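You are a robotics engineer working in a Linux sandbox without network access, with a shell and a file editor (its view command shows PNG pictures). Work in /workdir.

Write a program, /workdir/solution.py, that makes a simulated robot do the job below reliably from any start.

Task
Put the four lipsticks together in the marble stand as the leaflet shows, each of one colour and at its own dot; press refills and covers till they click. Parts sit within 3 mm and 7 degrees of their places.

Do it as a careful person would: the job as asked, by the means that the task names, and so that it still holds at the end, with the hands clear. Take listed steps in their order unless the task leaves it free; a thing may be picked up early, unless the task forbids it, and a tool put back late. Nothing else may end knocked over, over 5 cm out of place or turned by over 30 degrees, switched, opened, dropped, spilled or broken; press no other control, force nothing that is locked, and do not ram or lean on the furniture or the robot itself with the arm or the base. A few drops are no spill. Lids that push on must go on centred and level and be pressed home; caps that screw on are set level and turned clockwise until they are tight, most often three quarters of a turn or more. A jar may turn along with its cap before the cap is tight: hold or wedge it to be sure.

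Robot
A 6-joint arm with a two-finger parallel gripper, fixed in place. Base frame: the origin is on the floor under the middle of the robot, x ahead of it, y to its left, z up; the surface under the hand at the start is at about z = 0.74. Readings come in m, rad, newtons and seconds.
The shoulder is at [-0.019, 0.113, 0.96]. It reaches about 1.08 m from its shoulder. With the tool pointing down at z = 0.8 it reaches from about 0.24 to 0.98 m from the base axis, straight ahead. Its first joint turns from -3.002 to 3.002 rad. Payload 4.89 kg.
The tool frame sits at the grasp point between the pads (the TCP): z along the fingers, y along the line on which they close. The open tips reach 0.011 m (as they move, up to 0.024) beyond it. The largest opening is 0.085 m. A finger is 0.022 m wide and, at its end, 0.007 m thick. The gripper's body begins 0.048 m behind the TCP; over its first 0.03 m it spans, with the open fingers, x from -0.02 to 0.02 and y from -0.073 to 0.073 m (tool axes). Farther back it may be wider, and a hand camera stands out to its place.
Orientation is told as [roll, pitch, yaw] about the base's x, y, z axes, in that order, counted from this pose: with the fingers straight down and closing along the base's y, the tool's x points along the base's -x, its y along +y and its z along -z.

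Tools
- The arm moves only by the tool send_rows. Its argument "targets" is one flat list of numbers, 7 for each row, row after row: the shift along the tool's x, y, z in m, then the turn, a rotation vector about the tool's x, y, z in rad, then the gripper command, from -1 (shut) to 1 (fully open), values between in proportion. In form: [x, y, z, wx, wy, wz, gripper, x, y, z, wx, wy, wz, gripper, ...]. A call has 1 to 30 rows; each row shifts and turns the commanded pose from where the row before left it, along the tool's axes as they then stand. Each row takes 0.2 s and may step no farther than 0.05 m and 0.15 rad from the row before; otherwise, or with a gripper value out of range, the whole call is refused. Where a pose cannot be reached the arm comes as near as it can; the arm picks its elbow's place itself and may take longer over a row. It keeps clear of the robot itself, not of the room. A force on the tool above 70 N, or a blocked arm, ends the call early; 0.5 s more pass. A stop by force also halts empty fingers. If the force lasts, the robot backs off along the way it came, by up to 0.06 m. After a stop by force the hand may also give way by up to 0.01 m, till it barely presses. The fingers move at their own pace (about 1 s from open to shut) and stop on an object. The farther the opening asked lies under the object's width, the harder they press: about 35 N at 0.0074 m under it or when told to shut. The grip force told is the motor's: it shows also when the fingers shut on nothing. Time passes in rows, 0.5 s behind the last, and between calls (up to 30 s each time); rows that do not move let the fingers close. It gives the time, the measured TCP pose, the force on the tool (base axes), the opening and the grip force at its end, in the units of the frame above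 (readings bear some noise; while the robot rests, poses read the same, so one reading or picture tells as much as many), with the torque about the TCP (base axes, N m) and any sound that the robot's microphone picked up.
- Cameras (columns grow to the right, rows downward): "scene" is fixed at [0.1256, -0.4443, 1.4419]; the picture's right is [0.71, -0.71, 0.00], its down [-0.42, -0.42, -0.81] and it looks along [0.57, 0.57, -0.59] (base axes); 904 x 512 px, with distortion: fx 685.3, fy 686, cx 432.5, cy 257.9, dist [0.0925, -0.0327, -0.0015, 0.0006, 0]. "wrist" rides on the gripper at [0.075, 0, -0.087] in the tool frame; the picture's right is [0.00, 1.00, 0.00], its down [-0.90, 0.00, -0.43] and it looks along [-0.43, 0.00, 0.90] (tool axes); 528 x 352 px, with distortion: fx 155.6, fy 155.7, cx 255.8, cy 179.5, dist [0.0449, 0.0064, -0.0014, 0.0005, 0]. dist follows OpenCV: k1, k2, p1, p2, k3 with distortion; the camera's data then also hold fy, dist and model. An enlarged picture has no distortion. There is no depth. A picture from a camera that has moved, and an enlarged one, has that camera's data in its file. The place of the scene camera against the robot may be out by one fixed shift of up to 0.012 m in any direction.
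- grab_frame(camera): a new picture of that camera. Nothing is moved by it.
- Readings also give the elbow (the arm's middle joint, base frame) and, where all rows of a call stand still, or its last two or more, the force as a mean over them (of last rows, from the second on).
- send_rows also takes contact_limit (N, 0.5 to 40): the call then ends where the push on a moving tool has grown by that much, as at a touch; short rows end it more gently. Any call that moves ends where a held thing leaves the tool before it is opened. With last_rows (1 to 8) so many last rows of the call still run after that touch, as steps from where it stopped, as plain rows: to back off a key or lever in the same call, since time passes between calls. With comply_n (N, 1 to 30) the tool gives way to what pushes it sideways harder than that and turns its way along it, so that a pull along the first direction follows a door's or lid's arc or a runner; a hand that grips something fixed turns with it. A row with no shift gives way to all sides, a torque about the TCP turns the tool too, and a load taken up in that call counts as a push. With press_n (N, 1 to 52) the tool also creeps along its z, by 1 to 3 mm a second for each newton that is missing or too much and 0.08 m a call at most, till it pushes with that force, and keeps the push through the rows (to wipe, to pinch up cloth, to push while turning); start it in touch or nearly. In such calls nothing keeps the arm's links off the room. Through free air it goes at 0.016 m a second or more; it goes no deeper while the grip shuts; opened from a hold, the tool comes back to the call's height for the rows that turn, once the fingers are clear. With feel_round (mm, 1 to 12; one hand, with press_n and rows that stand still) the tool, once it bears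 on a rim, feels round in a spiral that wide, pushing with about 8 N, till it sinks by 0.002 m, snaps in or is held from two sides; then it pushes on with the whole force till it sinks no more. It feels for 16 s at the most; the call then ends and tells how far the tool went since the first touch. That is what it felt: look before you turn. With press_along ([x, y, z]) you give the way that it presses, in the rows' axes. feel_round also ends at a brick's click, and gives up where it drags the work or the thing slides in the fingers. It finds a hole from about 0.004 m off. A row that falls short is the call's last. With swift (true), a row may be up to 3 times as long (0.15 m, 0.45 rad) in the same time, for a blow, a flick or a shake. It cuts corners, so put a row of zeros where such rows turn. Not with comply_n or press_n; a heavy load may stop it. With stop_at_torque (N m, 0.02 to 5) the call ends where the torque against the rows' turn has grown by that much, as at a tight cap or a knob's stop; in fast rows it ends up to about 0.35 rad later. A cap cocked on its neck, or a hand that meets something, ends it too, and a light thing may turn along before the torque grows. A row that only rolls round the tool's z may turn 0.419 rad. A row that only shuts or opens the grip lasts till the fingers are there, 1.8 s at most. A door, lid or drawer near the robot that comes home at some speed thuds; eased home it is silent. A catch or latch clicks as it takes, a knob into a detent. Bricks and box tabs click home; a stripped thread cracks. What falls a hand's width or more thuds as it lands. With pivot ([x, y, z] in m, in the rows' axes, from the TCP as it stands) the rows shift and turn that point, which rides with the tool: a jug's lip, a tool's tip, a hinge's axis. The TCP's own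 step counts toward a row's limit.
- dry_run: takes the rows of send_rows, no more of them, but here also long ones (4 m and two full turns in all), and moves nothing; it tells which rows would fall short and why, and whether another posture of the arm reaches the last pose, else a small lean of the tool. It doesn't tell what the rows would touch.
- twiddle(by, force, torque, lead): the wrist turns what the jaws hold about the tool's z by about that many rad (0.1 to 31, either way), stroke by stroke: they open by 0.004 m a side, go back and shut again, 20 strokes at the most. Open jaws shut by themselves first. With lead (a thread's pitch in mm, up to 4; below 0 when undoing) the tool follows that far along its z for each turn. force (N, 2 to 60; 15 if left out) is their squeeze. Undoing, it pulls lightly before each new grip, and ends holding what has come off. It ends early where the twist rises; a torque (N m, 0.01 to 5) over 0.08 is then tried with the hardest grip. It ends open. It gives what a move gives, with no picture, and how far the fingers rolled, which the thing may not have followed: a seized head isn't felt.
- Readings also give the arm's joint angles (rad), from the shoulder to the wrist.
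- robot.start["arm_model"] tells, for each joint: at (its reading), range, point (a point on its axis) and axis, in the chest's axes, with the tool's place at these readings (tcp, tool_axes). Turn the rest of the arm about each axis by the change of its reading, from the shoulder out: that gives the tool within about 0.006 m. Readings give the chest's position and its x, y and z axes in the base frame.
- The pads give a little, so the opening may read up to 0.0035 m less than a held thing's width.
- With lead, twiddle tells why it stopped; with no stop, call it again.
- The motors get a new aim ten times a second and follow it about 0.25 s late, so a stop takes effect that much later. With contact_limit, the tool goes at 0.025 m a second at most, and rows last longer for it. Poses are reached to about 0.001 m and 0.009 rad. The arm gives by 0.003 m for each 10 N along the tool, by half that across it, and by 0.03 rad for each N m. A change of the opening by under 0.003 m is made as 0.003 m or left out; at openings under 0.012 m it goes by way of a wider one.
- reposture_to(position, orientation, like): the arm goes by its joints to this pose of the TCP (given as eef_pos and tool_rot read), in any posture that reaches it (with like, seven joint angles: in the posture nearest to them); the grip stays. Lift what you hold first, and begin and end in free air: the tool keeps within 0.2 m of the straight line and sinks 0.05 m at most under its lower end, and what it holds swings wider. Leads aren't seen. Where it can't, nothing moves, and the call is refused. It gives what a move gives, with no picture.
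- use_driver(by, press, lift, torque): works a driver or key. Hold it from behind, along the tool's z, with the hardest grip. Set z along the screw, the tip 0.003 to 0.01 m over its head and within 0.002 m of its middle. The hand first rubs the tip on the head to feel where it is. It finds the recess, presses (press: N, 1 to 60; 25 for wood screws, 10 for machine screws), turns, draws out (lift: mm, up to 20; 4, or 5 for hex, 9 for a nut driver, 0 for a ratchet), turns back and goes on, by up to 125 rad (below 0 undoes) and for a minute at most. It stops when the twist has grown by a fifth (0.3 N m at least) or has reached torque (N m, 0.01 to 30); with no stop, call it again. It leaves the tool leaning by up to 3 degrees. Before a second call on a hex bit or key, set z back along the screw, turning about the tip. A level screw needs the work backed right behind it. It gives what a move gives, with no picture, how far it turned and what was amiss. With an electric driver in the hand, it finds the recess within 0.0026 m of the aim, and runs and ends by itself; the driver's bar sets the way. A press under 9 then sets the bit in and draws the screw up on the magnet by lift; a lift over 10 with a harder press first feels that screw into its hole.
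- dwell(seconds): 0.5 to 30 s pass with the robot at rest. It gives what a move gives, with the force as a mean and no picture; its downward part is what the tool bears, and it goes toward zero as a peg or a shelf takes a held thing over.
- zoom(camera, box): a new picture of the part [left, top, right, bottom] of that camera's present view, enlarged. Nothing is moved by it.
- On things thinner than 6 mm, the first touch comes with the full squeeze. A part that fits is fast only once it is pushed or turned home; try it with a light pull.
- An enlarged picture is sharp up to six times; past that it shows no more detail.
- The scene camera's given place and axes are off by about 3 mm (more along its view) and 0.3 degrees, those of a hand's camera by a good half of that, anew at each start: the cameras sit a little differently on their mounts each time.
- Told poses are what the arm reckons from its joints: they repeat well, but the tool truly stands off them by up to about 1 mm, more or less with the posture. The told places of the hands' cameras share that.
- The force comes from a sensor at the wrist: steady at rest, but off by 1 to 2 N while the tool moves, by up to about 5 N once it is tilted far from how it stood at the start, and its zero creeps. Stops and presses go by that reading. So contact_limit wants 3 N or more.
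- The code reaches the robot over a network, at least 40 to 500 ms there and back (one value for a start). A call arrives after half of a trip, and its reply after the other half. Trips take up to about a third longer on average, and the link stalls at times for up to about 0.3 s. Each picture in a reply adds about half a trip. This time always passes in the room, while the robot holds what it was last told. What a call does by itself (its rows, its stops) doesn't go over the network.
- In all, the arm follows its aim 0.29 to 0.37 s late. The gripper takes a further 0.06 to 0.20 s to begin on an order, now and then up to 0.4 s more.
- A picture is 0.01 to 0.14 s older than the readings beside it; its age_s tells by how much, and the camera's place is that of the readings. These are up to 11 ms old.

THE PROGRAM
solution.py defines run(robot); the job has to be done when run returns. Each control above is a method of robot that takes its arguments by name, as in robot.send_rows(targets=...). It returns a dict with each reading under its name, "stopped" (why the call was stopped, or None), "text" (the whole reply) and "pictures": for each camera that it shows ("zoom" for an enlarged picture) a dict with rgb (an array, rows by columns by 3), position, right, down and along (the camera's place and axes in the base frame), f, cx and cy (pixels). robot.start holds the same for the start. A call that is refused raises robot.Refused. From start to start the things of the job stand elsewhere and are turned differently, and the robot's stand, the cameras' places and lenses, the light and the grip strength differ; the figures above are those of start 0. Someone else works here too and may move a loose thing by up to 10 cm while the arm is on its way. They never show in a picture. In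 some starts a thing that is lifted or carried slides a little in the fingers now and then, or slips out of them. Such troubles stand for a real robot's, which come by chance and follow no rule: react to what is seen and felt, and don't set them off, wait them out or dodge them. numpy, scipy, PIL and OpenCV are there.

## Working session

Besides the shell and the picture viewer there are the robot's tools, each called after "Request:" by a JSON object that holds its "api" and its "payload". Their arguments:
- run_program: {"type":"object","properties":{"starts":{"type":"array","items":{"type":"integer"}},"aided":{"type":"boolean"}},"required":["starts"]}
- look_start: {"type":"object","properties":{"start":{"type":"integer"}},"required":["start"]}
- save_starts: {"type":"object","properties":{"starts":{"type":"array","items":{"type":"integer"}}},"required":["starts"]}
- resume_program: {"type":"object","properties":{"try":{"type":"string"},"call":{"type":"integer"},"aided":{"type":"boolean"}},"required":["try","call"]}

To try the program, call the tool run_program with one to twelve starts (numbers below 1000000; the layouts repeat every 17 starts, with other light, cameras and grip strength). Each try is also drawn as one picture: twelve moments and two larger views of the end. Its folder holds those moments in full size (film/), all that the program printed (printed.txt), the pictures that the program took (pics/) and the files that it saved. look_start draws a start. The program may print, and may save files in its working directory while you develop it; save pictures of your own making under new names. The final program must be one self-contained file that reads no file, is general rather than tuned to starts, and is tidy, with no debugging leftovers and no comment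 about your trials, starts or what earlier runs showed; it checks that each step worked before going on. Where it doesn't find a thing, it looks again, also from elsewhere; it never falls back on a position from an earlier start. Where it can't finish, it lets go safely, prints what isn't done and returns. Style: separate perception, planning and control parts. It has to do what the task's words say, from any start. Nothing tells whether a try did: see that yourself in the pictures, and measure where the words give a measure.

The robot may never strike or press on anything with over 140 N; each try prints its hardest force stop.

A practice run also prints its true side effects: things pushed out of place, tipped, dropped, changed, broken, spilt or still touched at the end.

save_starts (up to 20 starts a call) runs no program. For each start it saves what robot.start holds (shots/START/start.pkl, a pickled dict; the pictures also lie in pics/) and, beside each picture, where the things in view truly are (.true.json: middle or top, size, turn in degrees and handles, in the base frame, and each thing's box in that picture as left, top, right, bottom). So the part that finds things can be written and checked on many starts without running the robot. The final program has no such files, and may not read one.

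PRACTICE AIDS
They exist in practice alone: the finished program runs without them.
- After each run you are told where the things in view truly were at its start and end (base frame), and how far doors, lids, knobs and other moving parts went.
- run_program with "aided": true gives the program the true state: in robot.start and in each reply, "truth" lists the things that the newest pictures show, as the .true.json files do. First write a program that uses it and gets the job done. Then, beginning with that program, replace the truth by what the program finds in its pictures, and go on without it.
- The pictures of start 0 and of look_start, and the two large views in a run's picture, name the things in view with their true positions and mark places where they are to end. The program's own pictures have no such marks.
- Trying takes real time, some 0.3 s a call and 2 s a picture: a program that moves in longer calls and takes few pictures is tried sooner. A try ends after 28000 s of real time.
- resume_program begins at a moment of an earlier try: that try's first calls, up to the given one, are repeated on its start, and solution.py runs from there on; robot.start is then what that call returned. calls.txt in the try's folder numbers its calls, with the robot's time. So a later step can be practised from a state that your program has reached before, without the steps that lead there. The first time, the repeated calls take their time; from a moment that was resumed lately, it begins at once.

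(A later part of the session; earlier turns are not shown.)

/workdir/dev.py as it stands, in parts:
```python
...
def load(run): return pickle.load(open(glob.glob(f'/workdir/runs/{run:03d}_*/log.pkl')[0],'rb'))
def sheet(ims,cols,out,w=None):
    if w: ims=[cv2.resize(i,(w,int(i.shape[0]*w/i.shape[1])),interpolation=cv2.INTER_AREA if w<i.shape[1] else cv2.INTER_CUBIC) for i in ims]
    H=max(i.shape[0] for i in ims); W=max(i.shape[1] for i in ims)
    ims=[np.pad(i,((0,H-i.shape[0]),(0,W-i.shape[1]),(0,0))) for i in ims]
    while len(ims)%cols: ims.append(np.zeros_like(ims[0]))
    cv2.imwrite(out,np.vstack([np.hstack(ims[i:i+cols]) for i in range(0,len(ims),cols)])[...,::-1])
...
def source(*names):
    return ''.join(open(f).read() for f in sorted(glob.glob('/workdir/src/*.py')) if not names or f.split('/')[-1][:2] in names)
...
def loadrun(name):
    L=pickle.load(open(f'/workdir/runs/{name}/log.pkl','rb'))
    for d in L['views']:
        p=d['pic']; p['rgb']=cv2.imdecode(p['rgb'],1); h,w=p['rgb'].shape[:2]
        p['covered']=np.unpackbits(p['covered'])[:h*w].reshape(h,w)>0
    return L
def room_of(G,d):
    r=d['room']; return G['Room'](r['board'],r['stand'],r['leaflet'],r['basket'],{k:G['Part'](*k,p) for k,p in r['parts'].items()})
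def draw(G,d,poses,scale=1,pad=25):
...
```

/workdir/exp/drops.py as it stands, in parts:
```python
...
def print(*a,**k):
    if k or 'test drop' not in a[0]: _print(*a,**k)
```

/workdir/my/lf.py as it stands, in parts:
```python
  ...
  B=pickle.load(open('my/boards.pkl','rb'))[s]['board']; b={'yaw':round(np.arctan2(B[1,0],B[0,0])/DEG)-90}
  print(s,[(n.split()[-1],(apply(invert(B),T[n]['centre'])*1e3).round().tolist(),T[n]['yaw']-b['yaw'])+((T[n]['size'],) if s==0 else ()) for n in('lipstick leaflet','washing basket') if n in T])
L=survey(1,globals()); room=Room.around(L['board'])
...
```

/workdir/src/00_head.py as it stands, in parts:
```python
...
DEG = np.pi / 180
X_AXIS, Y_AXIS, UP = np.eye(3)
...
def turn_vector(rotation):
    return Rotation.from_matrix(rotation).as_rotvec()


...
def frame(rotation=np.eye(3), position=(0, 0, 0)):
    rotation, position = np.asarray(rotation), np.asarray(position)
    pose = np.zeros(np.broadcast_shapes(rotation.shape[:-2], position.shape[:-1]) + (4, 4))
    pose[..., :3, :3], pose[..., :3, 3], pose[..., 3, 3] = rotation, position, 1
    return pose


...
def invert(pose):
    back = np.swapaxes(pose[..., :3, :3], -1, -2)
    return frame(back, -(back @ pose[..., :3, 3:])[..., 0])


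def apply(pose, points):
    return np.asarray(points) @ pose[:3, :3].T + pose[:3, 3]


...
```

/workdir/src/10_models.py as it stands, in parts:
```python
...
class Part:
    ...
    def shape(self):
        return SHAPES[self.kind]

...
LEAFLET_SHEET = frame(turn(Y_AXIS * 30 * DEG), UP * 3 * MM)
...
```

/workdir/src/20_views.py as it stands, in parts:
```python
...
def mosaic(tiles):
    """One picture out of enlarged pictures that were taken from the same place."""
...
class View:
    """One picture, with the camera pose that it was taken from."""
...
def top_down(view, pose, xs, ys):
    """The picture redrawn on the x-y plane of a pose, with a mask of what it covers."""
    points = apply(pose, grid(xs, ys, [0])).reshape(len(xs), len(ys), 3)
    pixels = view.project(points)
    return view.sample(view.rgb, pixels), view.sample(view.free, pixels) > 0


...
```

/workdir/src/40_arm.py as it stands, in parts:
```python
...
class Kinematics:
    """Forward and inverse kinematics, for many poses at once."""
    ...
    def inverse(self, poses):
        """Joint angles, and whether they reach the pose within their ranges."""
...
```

View /workdir/runs/024_start210/film.png

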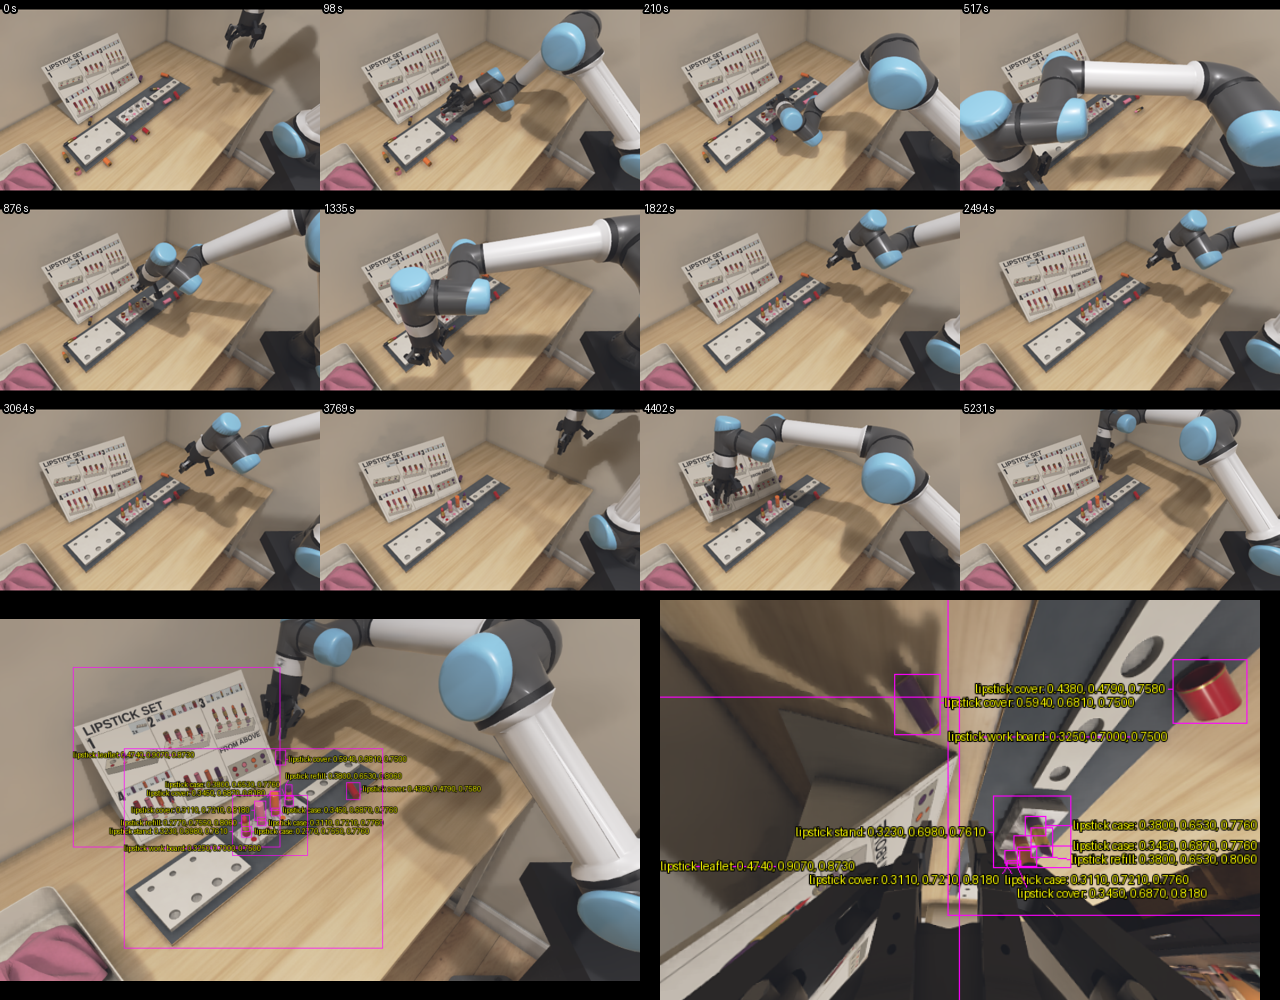

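```bash
cd /workdir && f=runs/024_start210/log.txt; grep -n -m1 -B22 "== case-red.*" <(sed -n '/== refill-red 1/,$p' $f) | cut -c1-130 | tail -20; grep "checked case-red" $f | tail -14 | cut -c1-60 | tr '\n' ';'; echo; grep "checked cover-purple" $f | awk '{print $5,$6,$7}' | tr '\n' ';'; echo; cat > my/v11.py <<'E'
from dev import *
exec(source('00','10','20','30','40','50'))
L=loadrun('024_start210'); arm=Kinematics(L['shoulder'])
for d in L['views']:
    if d['tag']=='pick' and 2000<d['n']<2900:
        room=room_of(globals(),d); print(d['n'],d['key'],np.round(apply(invert(room.board),d['pose'][:3,3])*1e3),np.round(apply(invert(room.board),d['tool'][:3,3])*1e3),np.round(arm.inverse(d['tool'])[0],2))
print(np.round(apply(invert(room.board),room.leaflet[:3,3])*1e3))
P=[d for d in L['views'] if d['tag']=='pick' and d['key']==('cover','purple')][:6]
Q=[d for d in L['views'] if d['tag']=='pick' and d['key']==('case','red') and d['n']>1000][:4]
sheet([draw(globals(),d,[d['pose']],1,40) for d in P+Q],5,'my/o.png',260)
E
./py my/v11.py | uniq -w4 | tail -14
```

```text
238-[1423 1753] checked refill-red 0.91 0.55 0.93
239-[1423 1753] look refill-red d[-0.0, 0.1, 0.0] 0.0deg 
240-[1423 1753] grasp 0.2(a45A r0 g5.0 d16.0 h29 w17)
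241-[1426 1761] down d[0.0, -0.0, -0.8] 0.4deg [-0.2, -1.1, 0.4]
242-[1427 1763] shut 0.0168 [-0.2, -1.3, 0.2]
243-[1431 1768] held d[1.2, -0.1, -0.2] 0.6deg 0.96 0.0168 
244-[1432 1768] stand d[0.1, -0.1, 0.1] 0.0deg 0.99
245-[1434 1773] over d[0.1, -0.2, -0.5] 0.3deg 
246-[1435 1776] slide 1.38 [0.1, 0.1] [1.5, 0.3, 3.6]
247-[1436 1778] push -0.30 [1.2, -1.0, 8.8] False
248-[1437 1779] push -0.40 [0.7, -1.4, 10.7] False
249-[1438 1781] push -0.50 [0.0, -0.4, 14.2] False
250-[1439 1783]    ! ['heard: snap']
251-[1439 1783] push -1.70 [1.0, -0.5, 14.9] True
252-[1447 1793] inspect d[-0.3, 0.2, -0.0] 0.0deg 0.99
253-[1447 1793] height case-red -0.69 0.98
254-[1447 1793] height refill-pink -0.28 0.97
255-[1447 1793] height refill-orange -0.36 0.90
256-[1447 1793] height refill-purple -0.28 0.92
257:[1447 1793] == case-red 2
[2237 2588] checked case-red 0.85 -0.39 0.75;[2237 2588] checked case-red 0.22 0.59 0.30;[2247 2603] checked case-red 0.77 -0.21 0.72;[2247 2603] checked case-red 0.25 0.65 0.36;[2348 2702] checked case-red 0.12 -0.64 0.22;[2348 2702] checked case-red 0.40 0.13 0.00;[2358 2717] checked case-red 0.74 -0.19 0.70;[2358 2717] checked case-red 0.22 0.39 0.23;[2463 2816] checked case-red 0.34 -0.93 0.31;[2473 2830] checked case-red 0.84 -0.22 0.81;[2473 2830] checked case-red 0.28 0.57 0.25;[2583 2938] checked case-red 0.78 -0.22 0.75;[2684 3036] checked case-red 0.73 -0.45 0.79;[2694 3051] checked case-red 0.81 -0.20 0.73;
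0.20 0.32 0.29;0.39 0.69 0.22;0.33 -0.15 0.45;0.47 -0.0122 0.40;0.58 0.64 0.71;0.38 0.70 0.31;0.0769 0.13 0.0408;0.39 0.53 0.17;0.37 0.0928 0.55;0.36 0.64 0.22;0.27 0.34 0.41;0.41 0.67 0.18;0.76 0.68 0.97;0.41 0.71 0.23;0.30 0.35 0.38;0.40 0.70 0.27;0.35 0.25 0.48;0.49 0.65 0.27;0.15 -0.0869 0.21;0.31 0.76 0.0370;0.12 0.24 0.22;0.46 0.32 0.33;0.25 0.28 0.26;0.45 0.71 0.22;0.21 0.28 0.21;0.39 0.53 0.30;0.26 0.35 0.41;0.36 0.79 0.28;0.32 0.39 0.52;0.43 0.70 0.22;0.12 0.48 0.16;0.14 0.62 0.00;0.31 0.16 0.40;0.53 0.64 0.40;
2122 ('case', 'red') [297. 186.  12.] [205. 185. 169.] [ 1.08  1.22  0.48  2.25  1.25 -1.02]
2132 ('case', 'red') [ 6. 73. 17.] [ 66.  58. 153.] [ 1.07  0.82  1.1   2.09  1.53 -0.22]
2237 ('case', 'red') [ 7. 73. 20.] [ 64.  59. 157.] [ 1.07  0.82  1.1   2.09  1.53 -0.22]
2247 ('case', 'red') [ 6. 73. 17.] [ 65.  58. 155.] [ 1.07  0.82  1.1   2.09  1.53 -0.22]
2348 ('case', 'red') [315. 181.  11.] [199. 181. 134.] [ 1.12  1.27  0.41  2.14  1.41 -1.06]
2358 ('case', 'red') [ 6. 72. 17.] [ 65.  58. 155.] [ 1.07  0.82  1.11  2.1   1.53 -0.21]
2463 ('case', 'red') [-2. 73. 44.] [  7.  62. 174.] [ 1.07  0.62  1.6   2.73  1.47 -0.18]
2473 ('case', 'red') [ 6. 73. 17.] [ 65.  58. 154.] [ 1.07  0.82  1.1   2.09  1.54 -0.22]
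2583 ('case', 'red') [ 6. 73. 17.] [ 65.  59. 154.] [ 1.07  0.82  1.1   2.09  1.53 -0.22]
2684 ('case', 'red') [ 7. 71. 20.] [ 65.  57. 157.] [ 1.07  0.82  1.1   2.09  1.53 -0.22]
2694 ('case', 'red') [ 6. 73. 17.] [ 66.  58. 155.] [ 1.06  0.82  1.1   2.09  1.53 -0.22]
2810 ('cover', 'pink') [ -72. -190.   18.] [ -15. -207.  124.] [ 0.73  0.57  1.57  2.14  1.57 -0.28]
2814 ('cover', 'pink') [ -72. -190.   18.] [ -67. -143.   80.] [ 1.01  0.69  1.53  2.02  2.06 -1.15]
[ 150. -113.    2.]
```

```bash
cd /workdir && cat > my/t_leaf.py <<'E'
from dev import *
exec(source('00','10','20'))
for f in sorted(glob.glob('runs/02[0-4]_*/log.pkl')):
    s=int(f.split('start')[1].split('/')[0]); L=pickle.load(open(f,'rb'))
    d=[d for d in L['views'] if d['tag']=='pick'][0]; r=d['room']
    T={}
    for j in glob.glob(f'shots/{s%17}/pics/*.true.json'):
        for t in json.load(open(j))['things']: T[t['name']]=t
    out=[]
    for name,key in (('lipstick leaflet','leaflet'),('washing basket','basket')):
        e=apply(invert(r['board']),r[key][:3,3])*1e3
        t=apply(invert(r['board']),T[name]['centre'])*1e3 if name in T else np.full(3,np.nan)
        out.append((np.round(e[:2]).astype(int).tolist(),np.round(t[:2]).tolist(),round(turn_vector(r['board'][:3,:3].T@r[key][:3,:3])[2]/DEG,1)))
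    bad=abs(out[0][0][1]-out[0][1][1])>12 or np.abs(np.subtract(out[1][0],out[1][1])).max()>12 or np.isnan(out[0][1][0])
    if bad or s in(0,1): print(f.split('/')[1],s%17,out)
E
./py my/t_leaf.py
```

```text
020_start0 0 [([149, -16], [nan, nan], np.float64(-0.4)), ([0, 548], [nan, nan], np.float64(-0.1))]
020_start1 1 [([157, 0], [nan, nan], np.float64(0.2)), ([2, 550], [nan, nan], np.float64(-0.2))]
020_start10 10 [([156, 0], [nan, nan], np.float64(-0.0)), ([0, 549], [nan, nan], np.float64(-0.2))]
020_start11 11 [([157, 0], [nan, nan], np.float64(-0.0)), ([0, 548], [nan, nan], np.float64(-0.3))]
020_start12 12 [([156, 0], [nan, nan], np.float64(-0.0)), ([0, 548], [nan, nan], np.float64(-0.0))]
020_start13 13 [([156, 0], [nan, nan], np.float64(-0.0)), ([0, 548], [nan, nan], np.float64(-0.1))]
020_start2 2 [([151, -84], [nan, nan], np.float64(-1.5)), ([-1, 547], [nan, nan], np.float64(-0.2))]
020_start3 3 [([157, 15], [nan, nan], np.float64(0.5)), ([-1, 547], [nan, nan], np.float64(-0.2))]
020_start4 4 [([156, 0], [nan, nan], np.float64(-0.0)), ([0, 548], [nan, nan], np.float64(-0.1))]
020_start5 5 [([157, 0], [nan, nan], np.float64(-0.1)), ([0, 549], [nan, nan], np.float64(-0.1))]
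020_start6 6 [([148, 31], [nan, nan], np.float64(1.4)), ([0, 548], [nan, nan], np.float64(-0.3))]
020_start7 7 [([143, 25], [nan, nan], np.float64(-0.2)), ([0, 548], [nan, nan], np.float64(-0.4))]
021_start14 14 [([156, 0], [nan, nan], np.float64(-0.1)), ([0, 548], [nan, nan], np.float64(-0.2))]
021_start15 15 [([156, 0], [nan, nan], np.float64(-0.0)), ([0, 548], [nan, nan], np.float64(-0.3))]
021_start17 0 [([149, -16], [nan, nan], np.float64(-0.3)), ([0, 548], [nan, nan], np.float64(-0.1))]
021_start18 1 [([156, 0], [nan, nan], np.float64(-0.1)), ([0, 548], [nan, nan], np.float64(-0.2))]
021_start19 2 [([152, -85], [nan, nan], np.float64(-1.4)), ([-1, 547], [nan, nan], np.float64(-0.1))]
021_start3 3 [([156, 15], [nan, nan], np.float64(0.5)), ([-1, 548], [nan, nan], np.float64(-0.2))]
021_start30 13 [([157, 0], [nan, nan], np.float64(0.0)), ([0, 549], [nan, nan], np.float64(-0.1))]
021_start6 6 [([148, 31], [nan, nan], np.float64(1.4)), ([0, 549], [nan, nan], np.float64(-0.3))]
021_start8 8 [([144, -19], [nan, nan], np.float64(0.3)), ([0, 548], [nan, nan], np.float64(-0.2))]
021_start9 9 [([156, 0], [nan, nan], np.float64(-0.1)), ([0, 547], [nan, nan], np.float64(-0.5))]
022_start21 4 [([156, 0], [nan, nan], np.float64(0.0)), ([0, 547], [nan, nan], np.float64(-0.3))]
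022_start22 5 [([156, 0], [nan, nan], np.float64(0.1)), ([-1, 547], [nan, nan], np.float64(-0.2))]
023_start100 15 [([157, 0], [nan, nan], np.float64(-0.1)), ([-1, 547], [nan, nan], np.float64(-0.2))]
023_start102 0 [([149, -16], [nan, nan], np.float64(-0.3)), ([0, 547], [nan, nan], np.float64(-0.1))]
023_start103 1 [([157, 0], [nan, nan], np.float64(0.0)), ([1, 549], [nan, nan], np.float64(-0.2))]
023_start104 2 [([152, -84], [nan, nan], np.float64(-1.3)), ([0, 548], [nan, nan], np.float64(-0.0))]
023_start105 3 [([158, 15], [nan, nan], np.float64(0.6)), ([1, 550], [nan, nan], np.float64(-0.1))]
023_start106 4 [([157, 0], [nan, nan], np.float64(-0.0)), ([0, 549], [nan, nan], np.float64(-0.1))]
023_start107 5 [([156, 0], [nan, nan], np.float64(0.1)), ([1, 548], [nan, nan], np.float64(0.1))]
023_start108 6 [([147, 31], [nan, nan], np.float64(1.4)), ([0, 548], [nan, nan], np.float64(-0.3))]
023_start109 7 [([143, 25], [nan, nan], np.float64(-0.3)), ([-1, 548], [nan, nan], np.float64(-0.0))]
023_start112 10 [([157, 0], [nan, nan], np.float64(-0.1)), ([0, 548], [nan, nan], np.float64(-0.2))]
023_start113 11 [([157, 0], [nan, nan], np.float64(-0.0)), ([0, 548], [nan, nan], np.float64(-0.2))]
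024_start204 0 [([149, -16], [nan, nan], np.float64(-0.1)), ([1, 547], [nan, nan], np.float64(-0.1))]
024_start207 3 [([157, 15], [nan, nan], np.float64(0.6)), ([0, 548], [nan, nan], np.float64(-0.2))]
024_start209 5 [([156, 0], [nan, nan], np.float64(0.0)), ([0, 548], [nan, nan], np.float64(-0.1))]
024_start210 6 [([150, -113], [nan, nan], np.float64(1.4)), ([0, 546], [nan, nan], np.float64(-0.1))]
024_start211 7 [([143, 25], [nan, nan], np.float64(-0.3)), ([-1, 548], [nan, nan], np.float64(-0.2))]
024_start215 11 [([157, 0], [nan, nan], np.float64(-0.0)), ([0, 548], [nan, nan], np.float64(-0.0))]
024_start216 12 [([156, 0], [nan, nan], np.float64(-0.0)), ([0, 547], [nan, nan], np.float64(-0.1))]
```

```bash
cd /workdir && cat > my/v12.py <<'E'
from dev import *
exec(source('00','10','20','30'))
ims=[]
for r in ('024_start210','023_start104','023_start109'):
    L=loadrun(r); sv=[d for d in L['views'] if d['tag']=='survey']
    d0=[d for d in L['views'] if d['tag']=='pick'][0]; room=room_of(globals(),d0)
    # first survey's pictures from the pics folder
    tiles={}
    for j in sorted(glob.glob(f'runs/{r}/pics/0[0-6]*_zoom.json')):
        m=json.load(open(j)); m['rgb']=cv2.imread(j[:-4]+'png')[...,::-1]
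        tiles.setdefault((tuple(np.round(m['position'],3)),round(m['f']/100)),[]).append(m)
    V=[View(mosaic(t)) for t in tiles.values()][5:11]
    plane=room.board@frame(position=X_AXIS*(invert(room.board)@room.leaflet)[0,3])@LEAFLET_SHEET@frame(np.array([[0,0,1],[0,-1,0],[1,0,0]]))
    print(r,[(v.rgb.shape[:2],round(v.focal)) for v in V])
    for v in V:
        rgb,c=top_down(v,plane,np.arange(0.34,-0.04,-0.004),np.arange(-0.4,0.4,0.004)); ims.append(np.uint8(rgb))
sheet(ims,6,'my/o.png')
E
./py my/v12.py
```

```text
024_start210 [((597, 1488), 474), ((625, 1486), 472), ((599, 1497), 478), ((354, 528), 318), ((812, 1496), 477), ((603, 792), 484)]
023_start104 [((591, 1489), 474), ((619, 1495), 476), ((597, 1497), 478), ((354, 528), 318), ((613, 1482), 477), ((619, 789), 482)]
023_start109 [((597, 1488), 474), ((354, 528), 494), ((630, 1494), 476), ((357, 1520), 494), ((597, 1488), 474), ((354, 528), 318)]
```

```bash
cd /workdir; ls; wc -l src/*; cat mk.sh; cat ed.py
```

```text
__pycache__
build.py
dev.py
ed.py
exp
mk.sh
my
pics
py
runs
sheet.py
shots
solution.py
src
start0
  153 src/00_head.py
  267 src/10_models.py
  231 src/20_views.py
  307 src/30_parts.py
  162 src/40_arm.py
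  269 src/50_grasp.py
  113 src/60_hand.py
  467 src/70_task.py
 1969 total
#!/bin/bash
cd /workdir; cat src/*.py exp/util.py $@ > solution.py; python3 -m pyflakes solution.py 2>/dev/null || python3 -m py_compile solution.py
def sub(f,a,b):
    f=f'/workdir/src/{f}.py' if '/' not in f else f
    s=open(f).read(); assert s.count(a)==1,(f,s.count(a),a); open(f,'w').write(s.replace(a,b))
def between(f,a,b,new):
    f=f'/workdir/src/{f}.py' if '/' not in f else f
    s=open(f).read(); i=s.index(a); j=s.index(b,i) if b else len(s); open(f,'w').write(s[:i]+new+s[j:])
```

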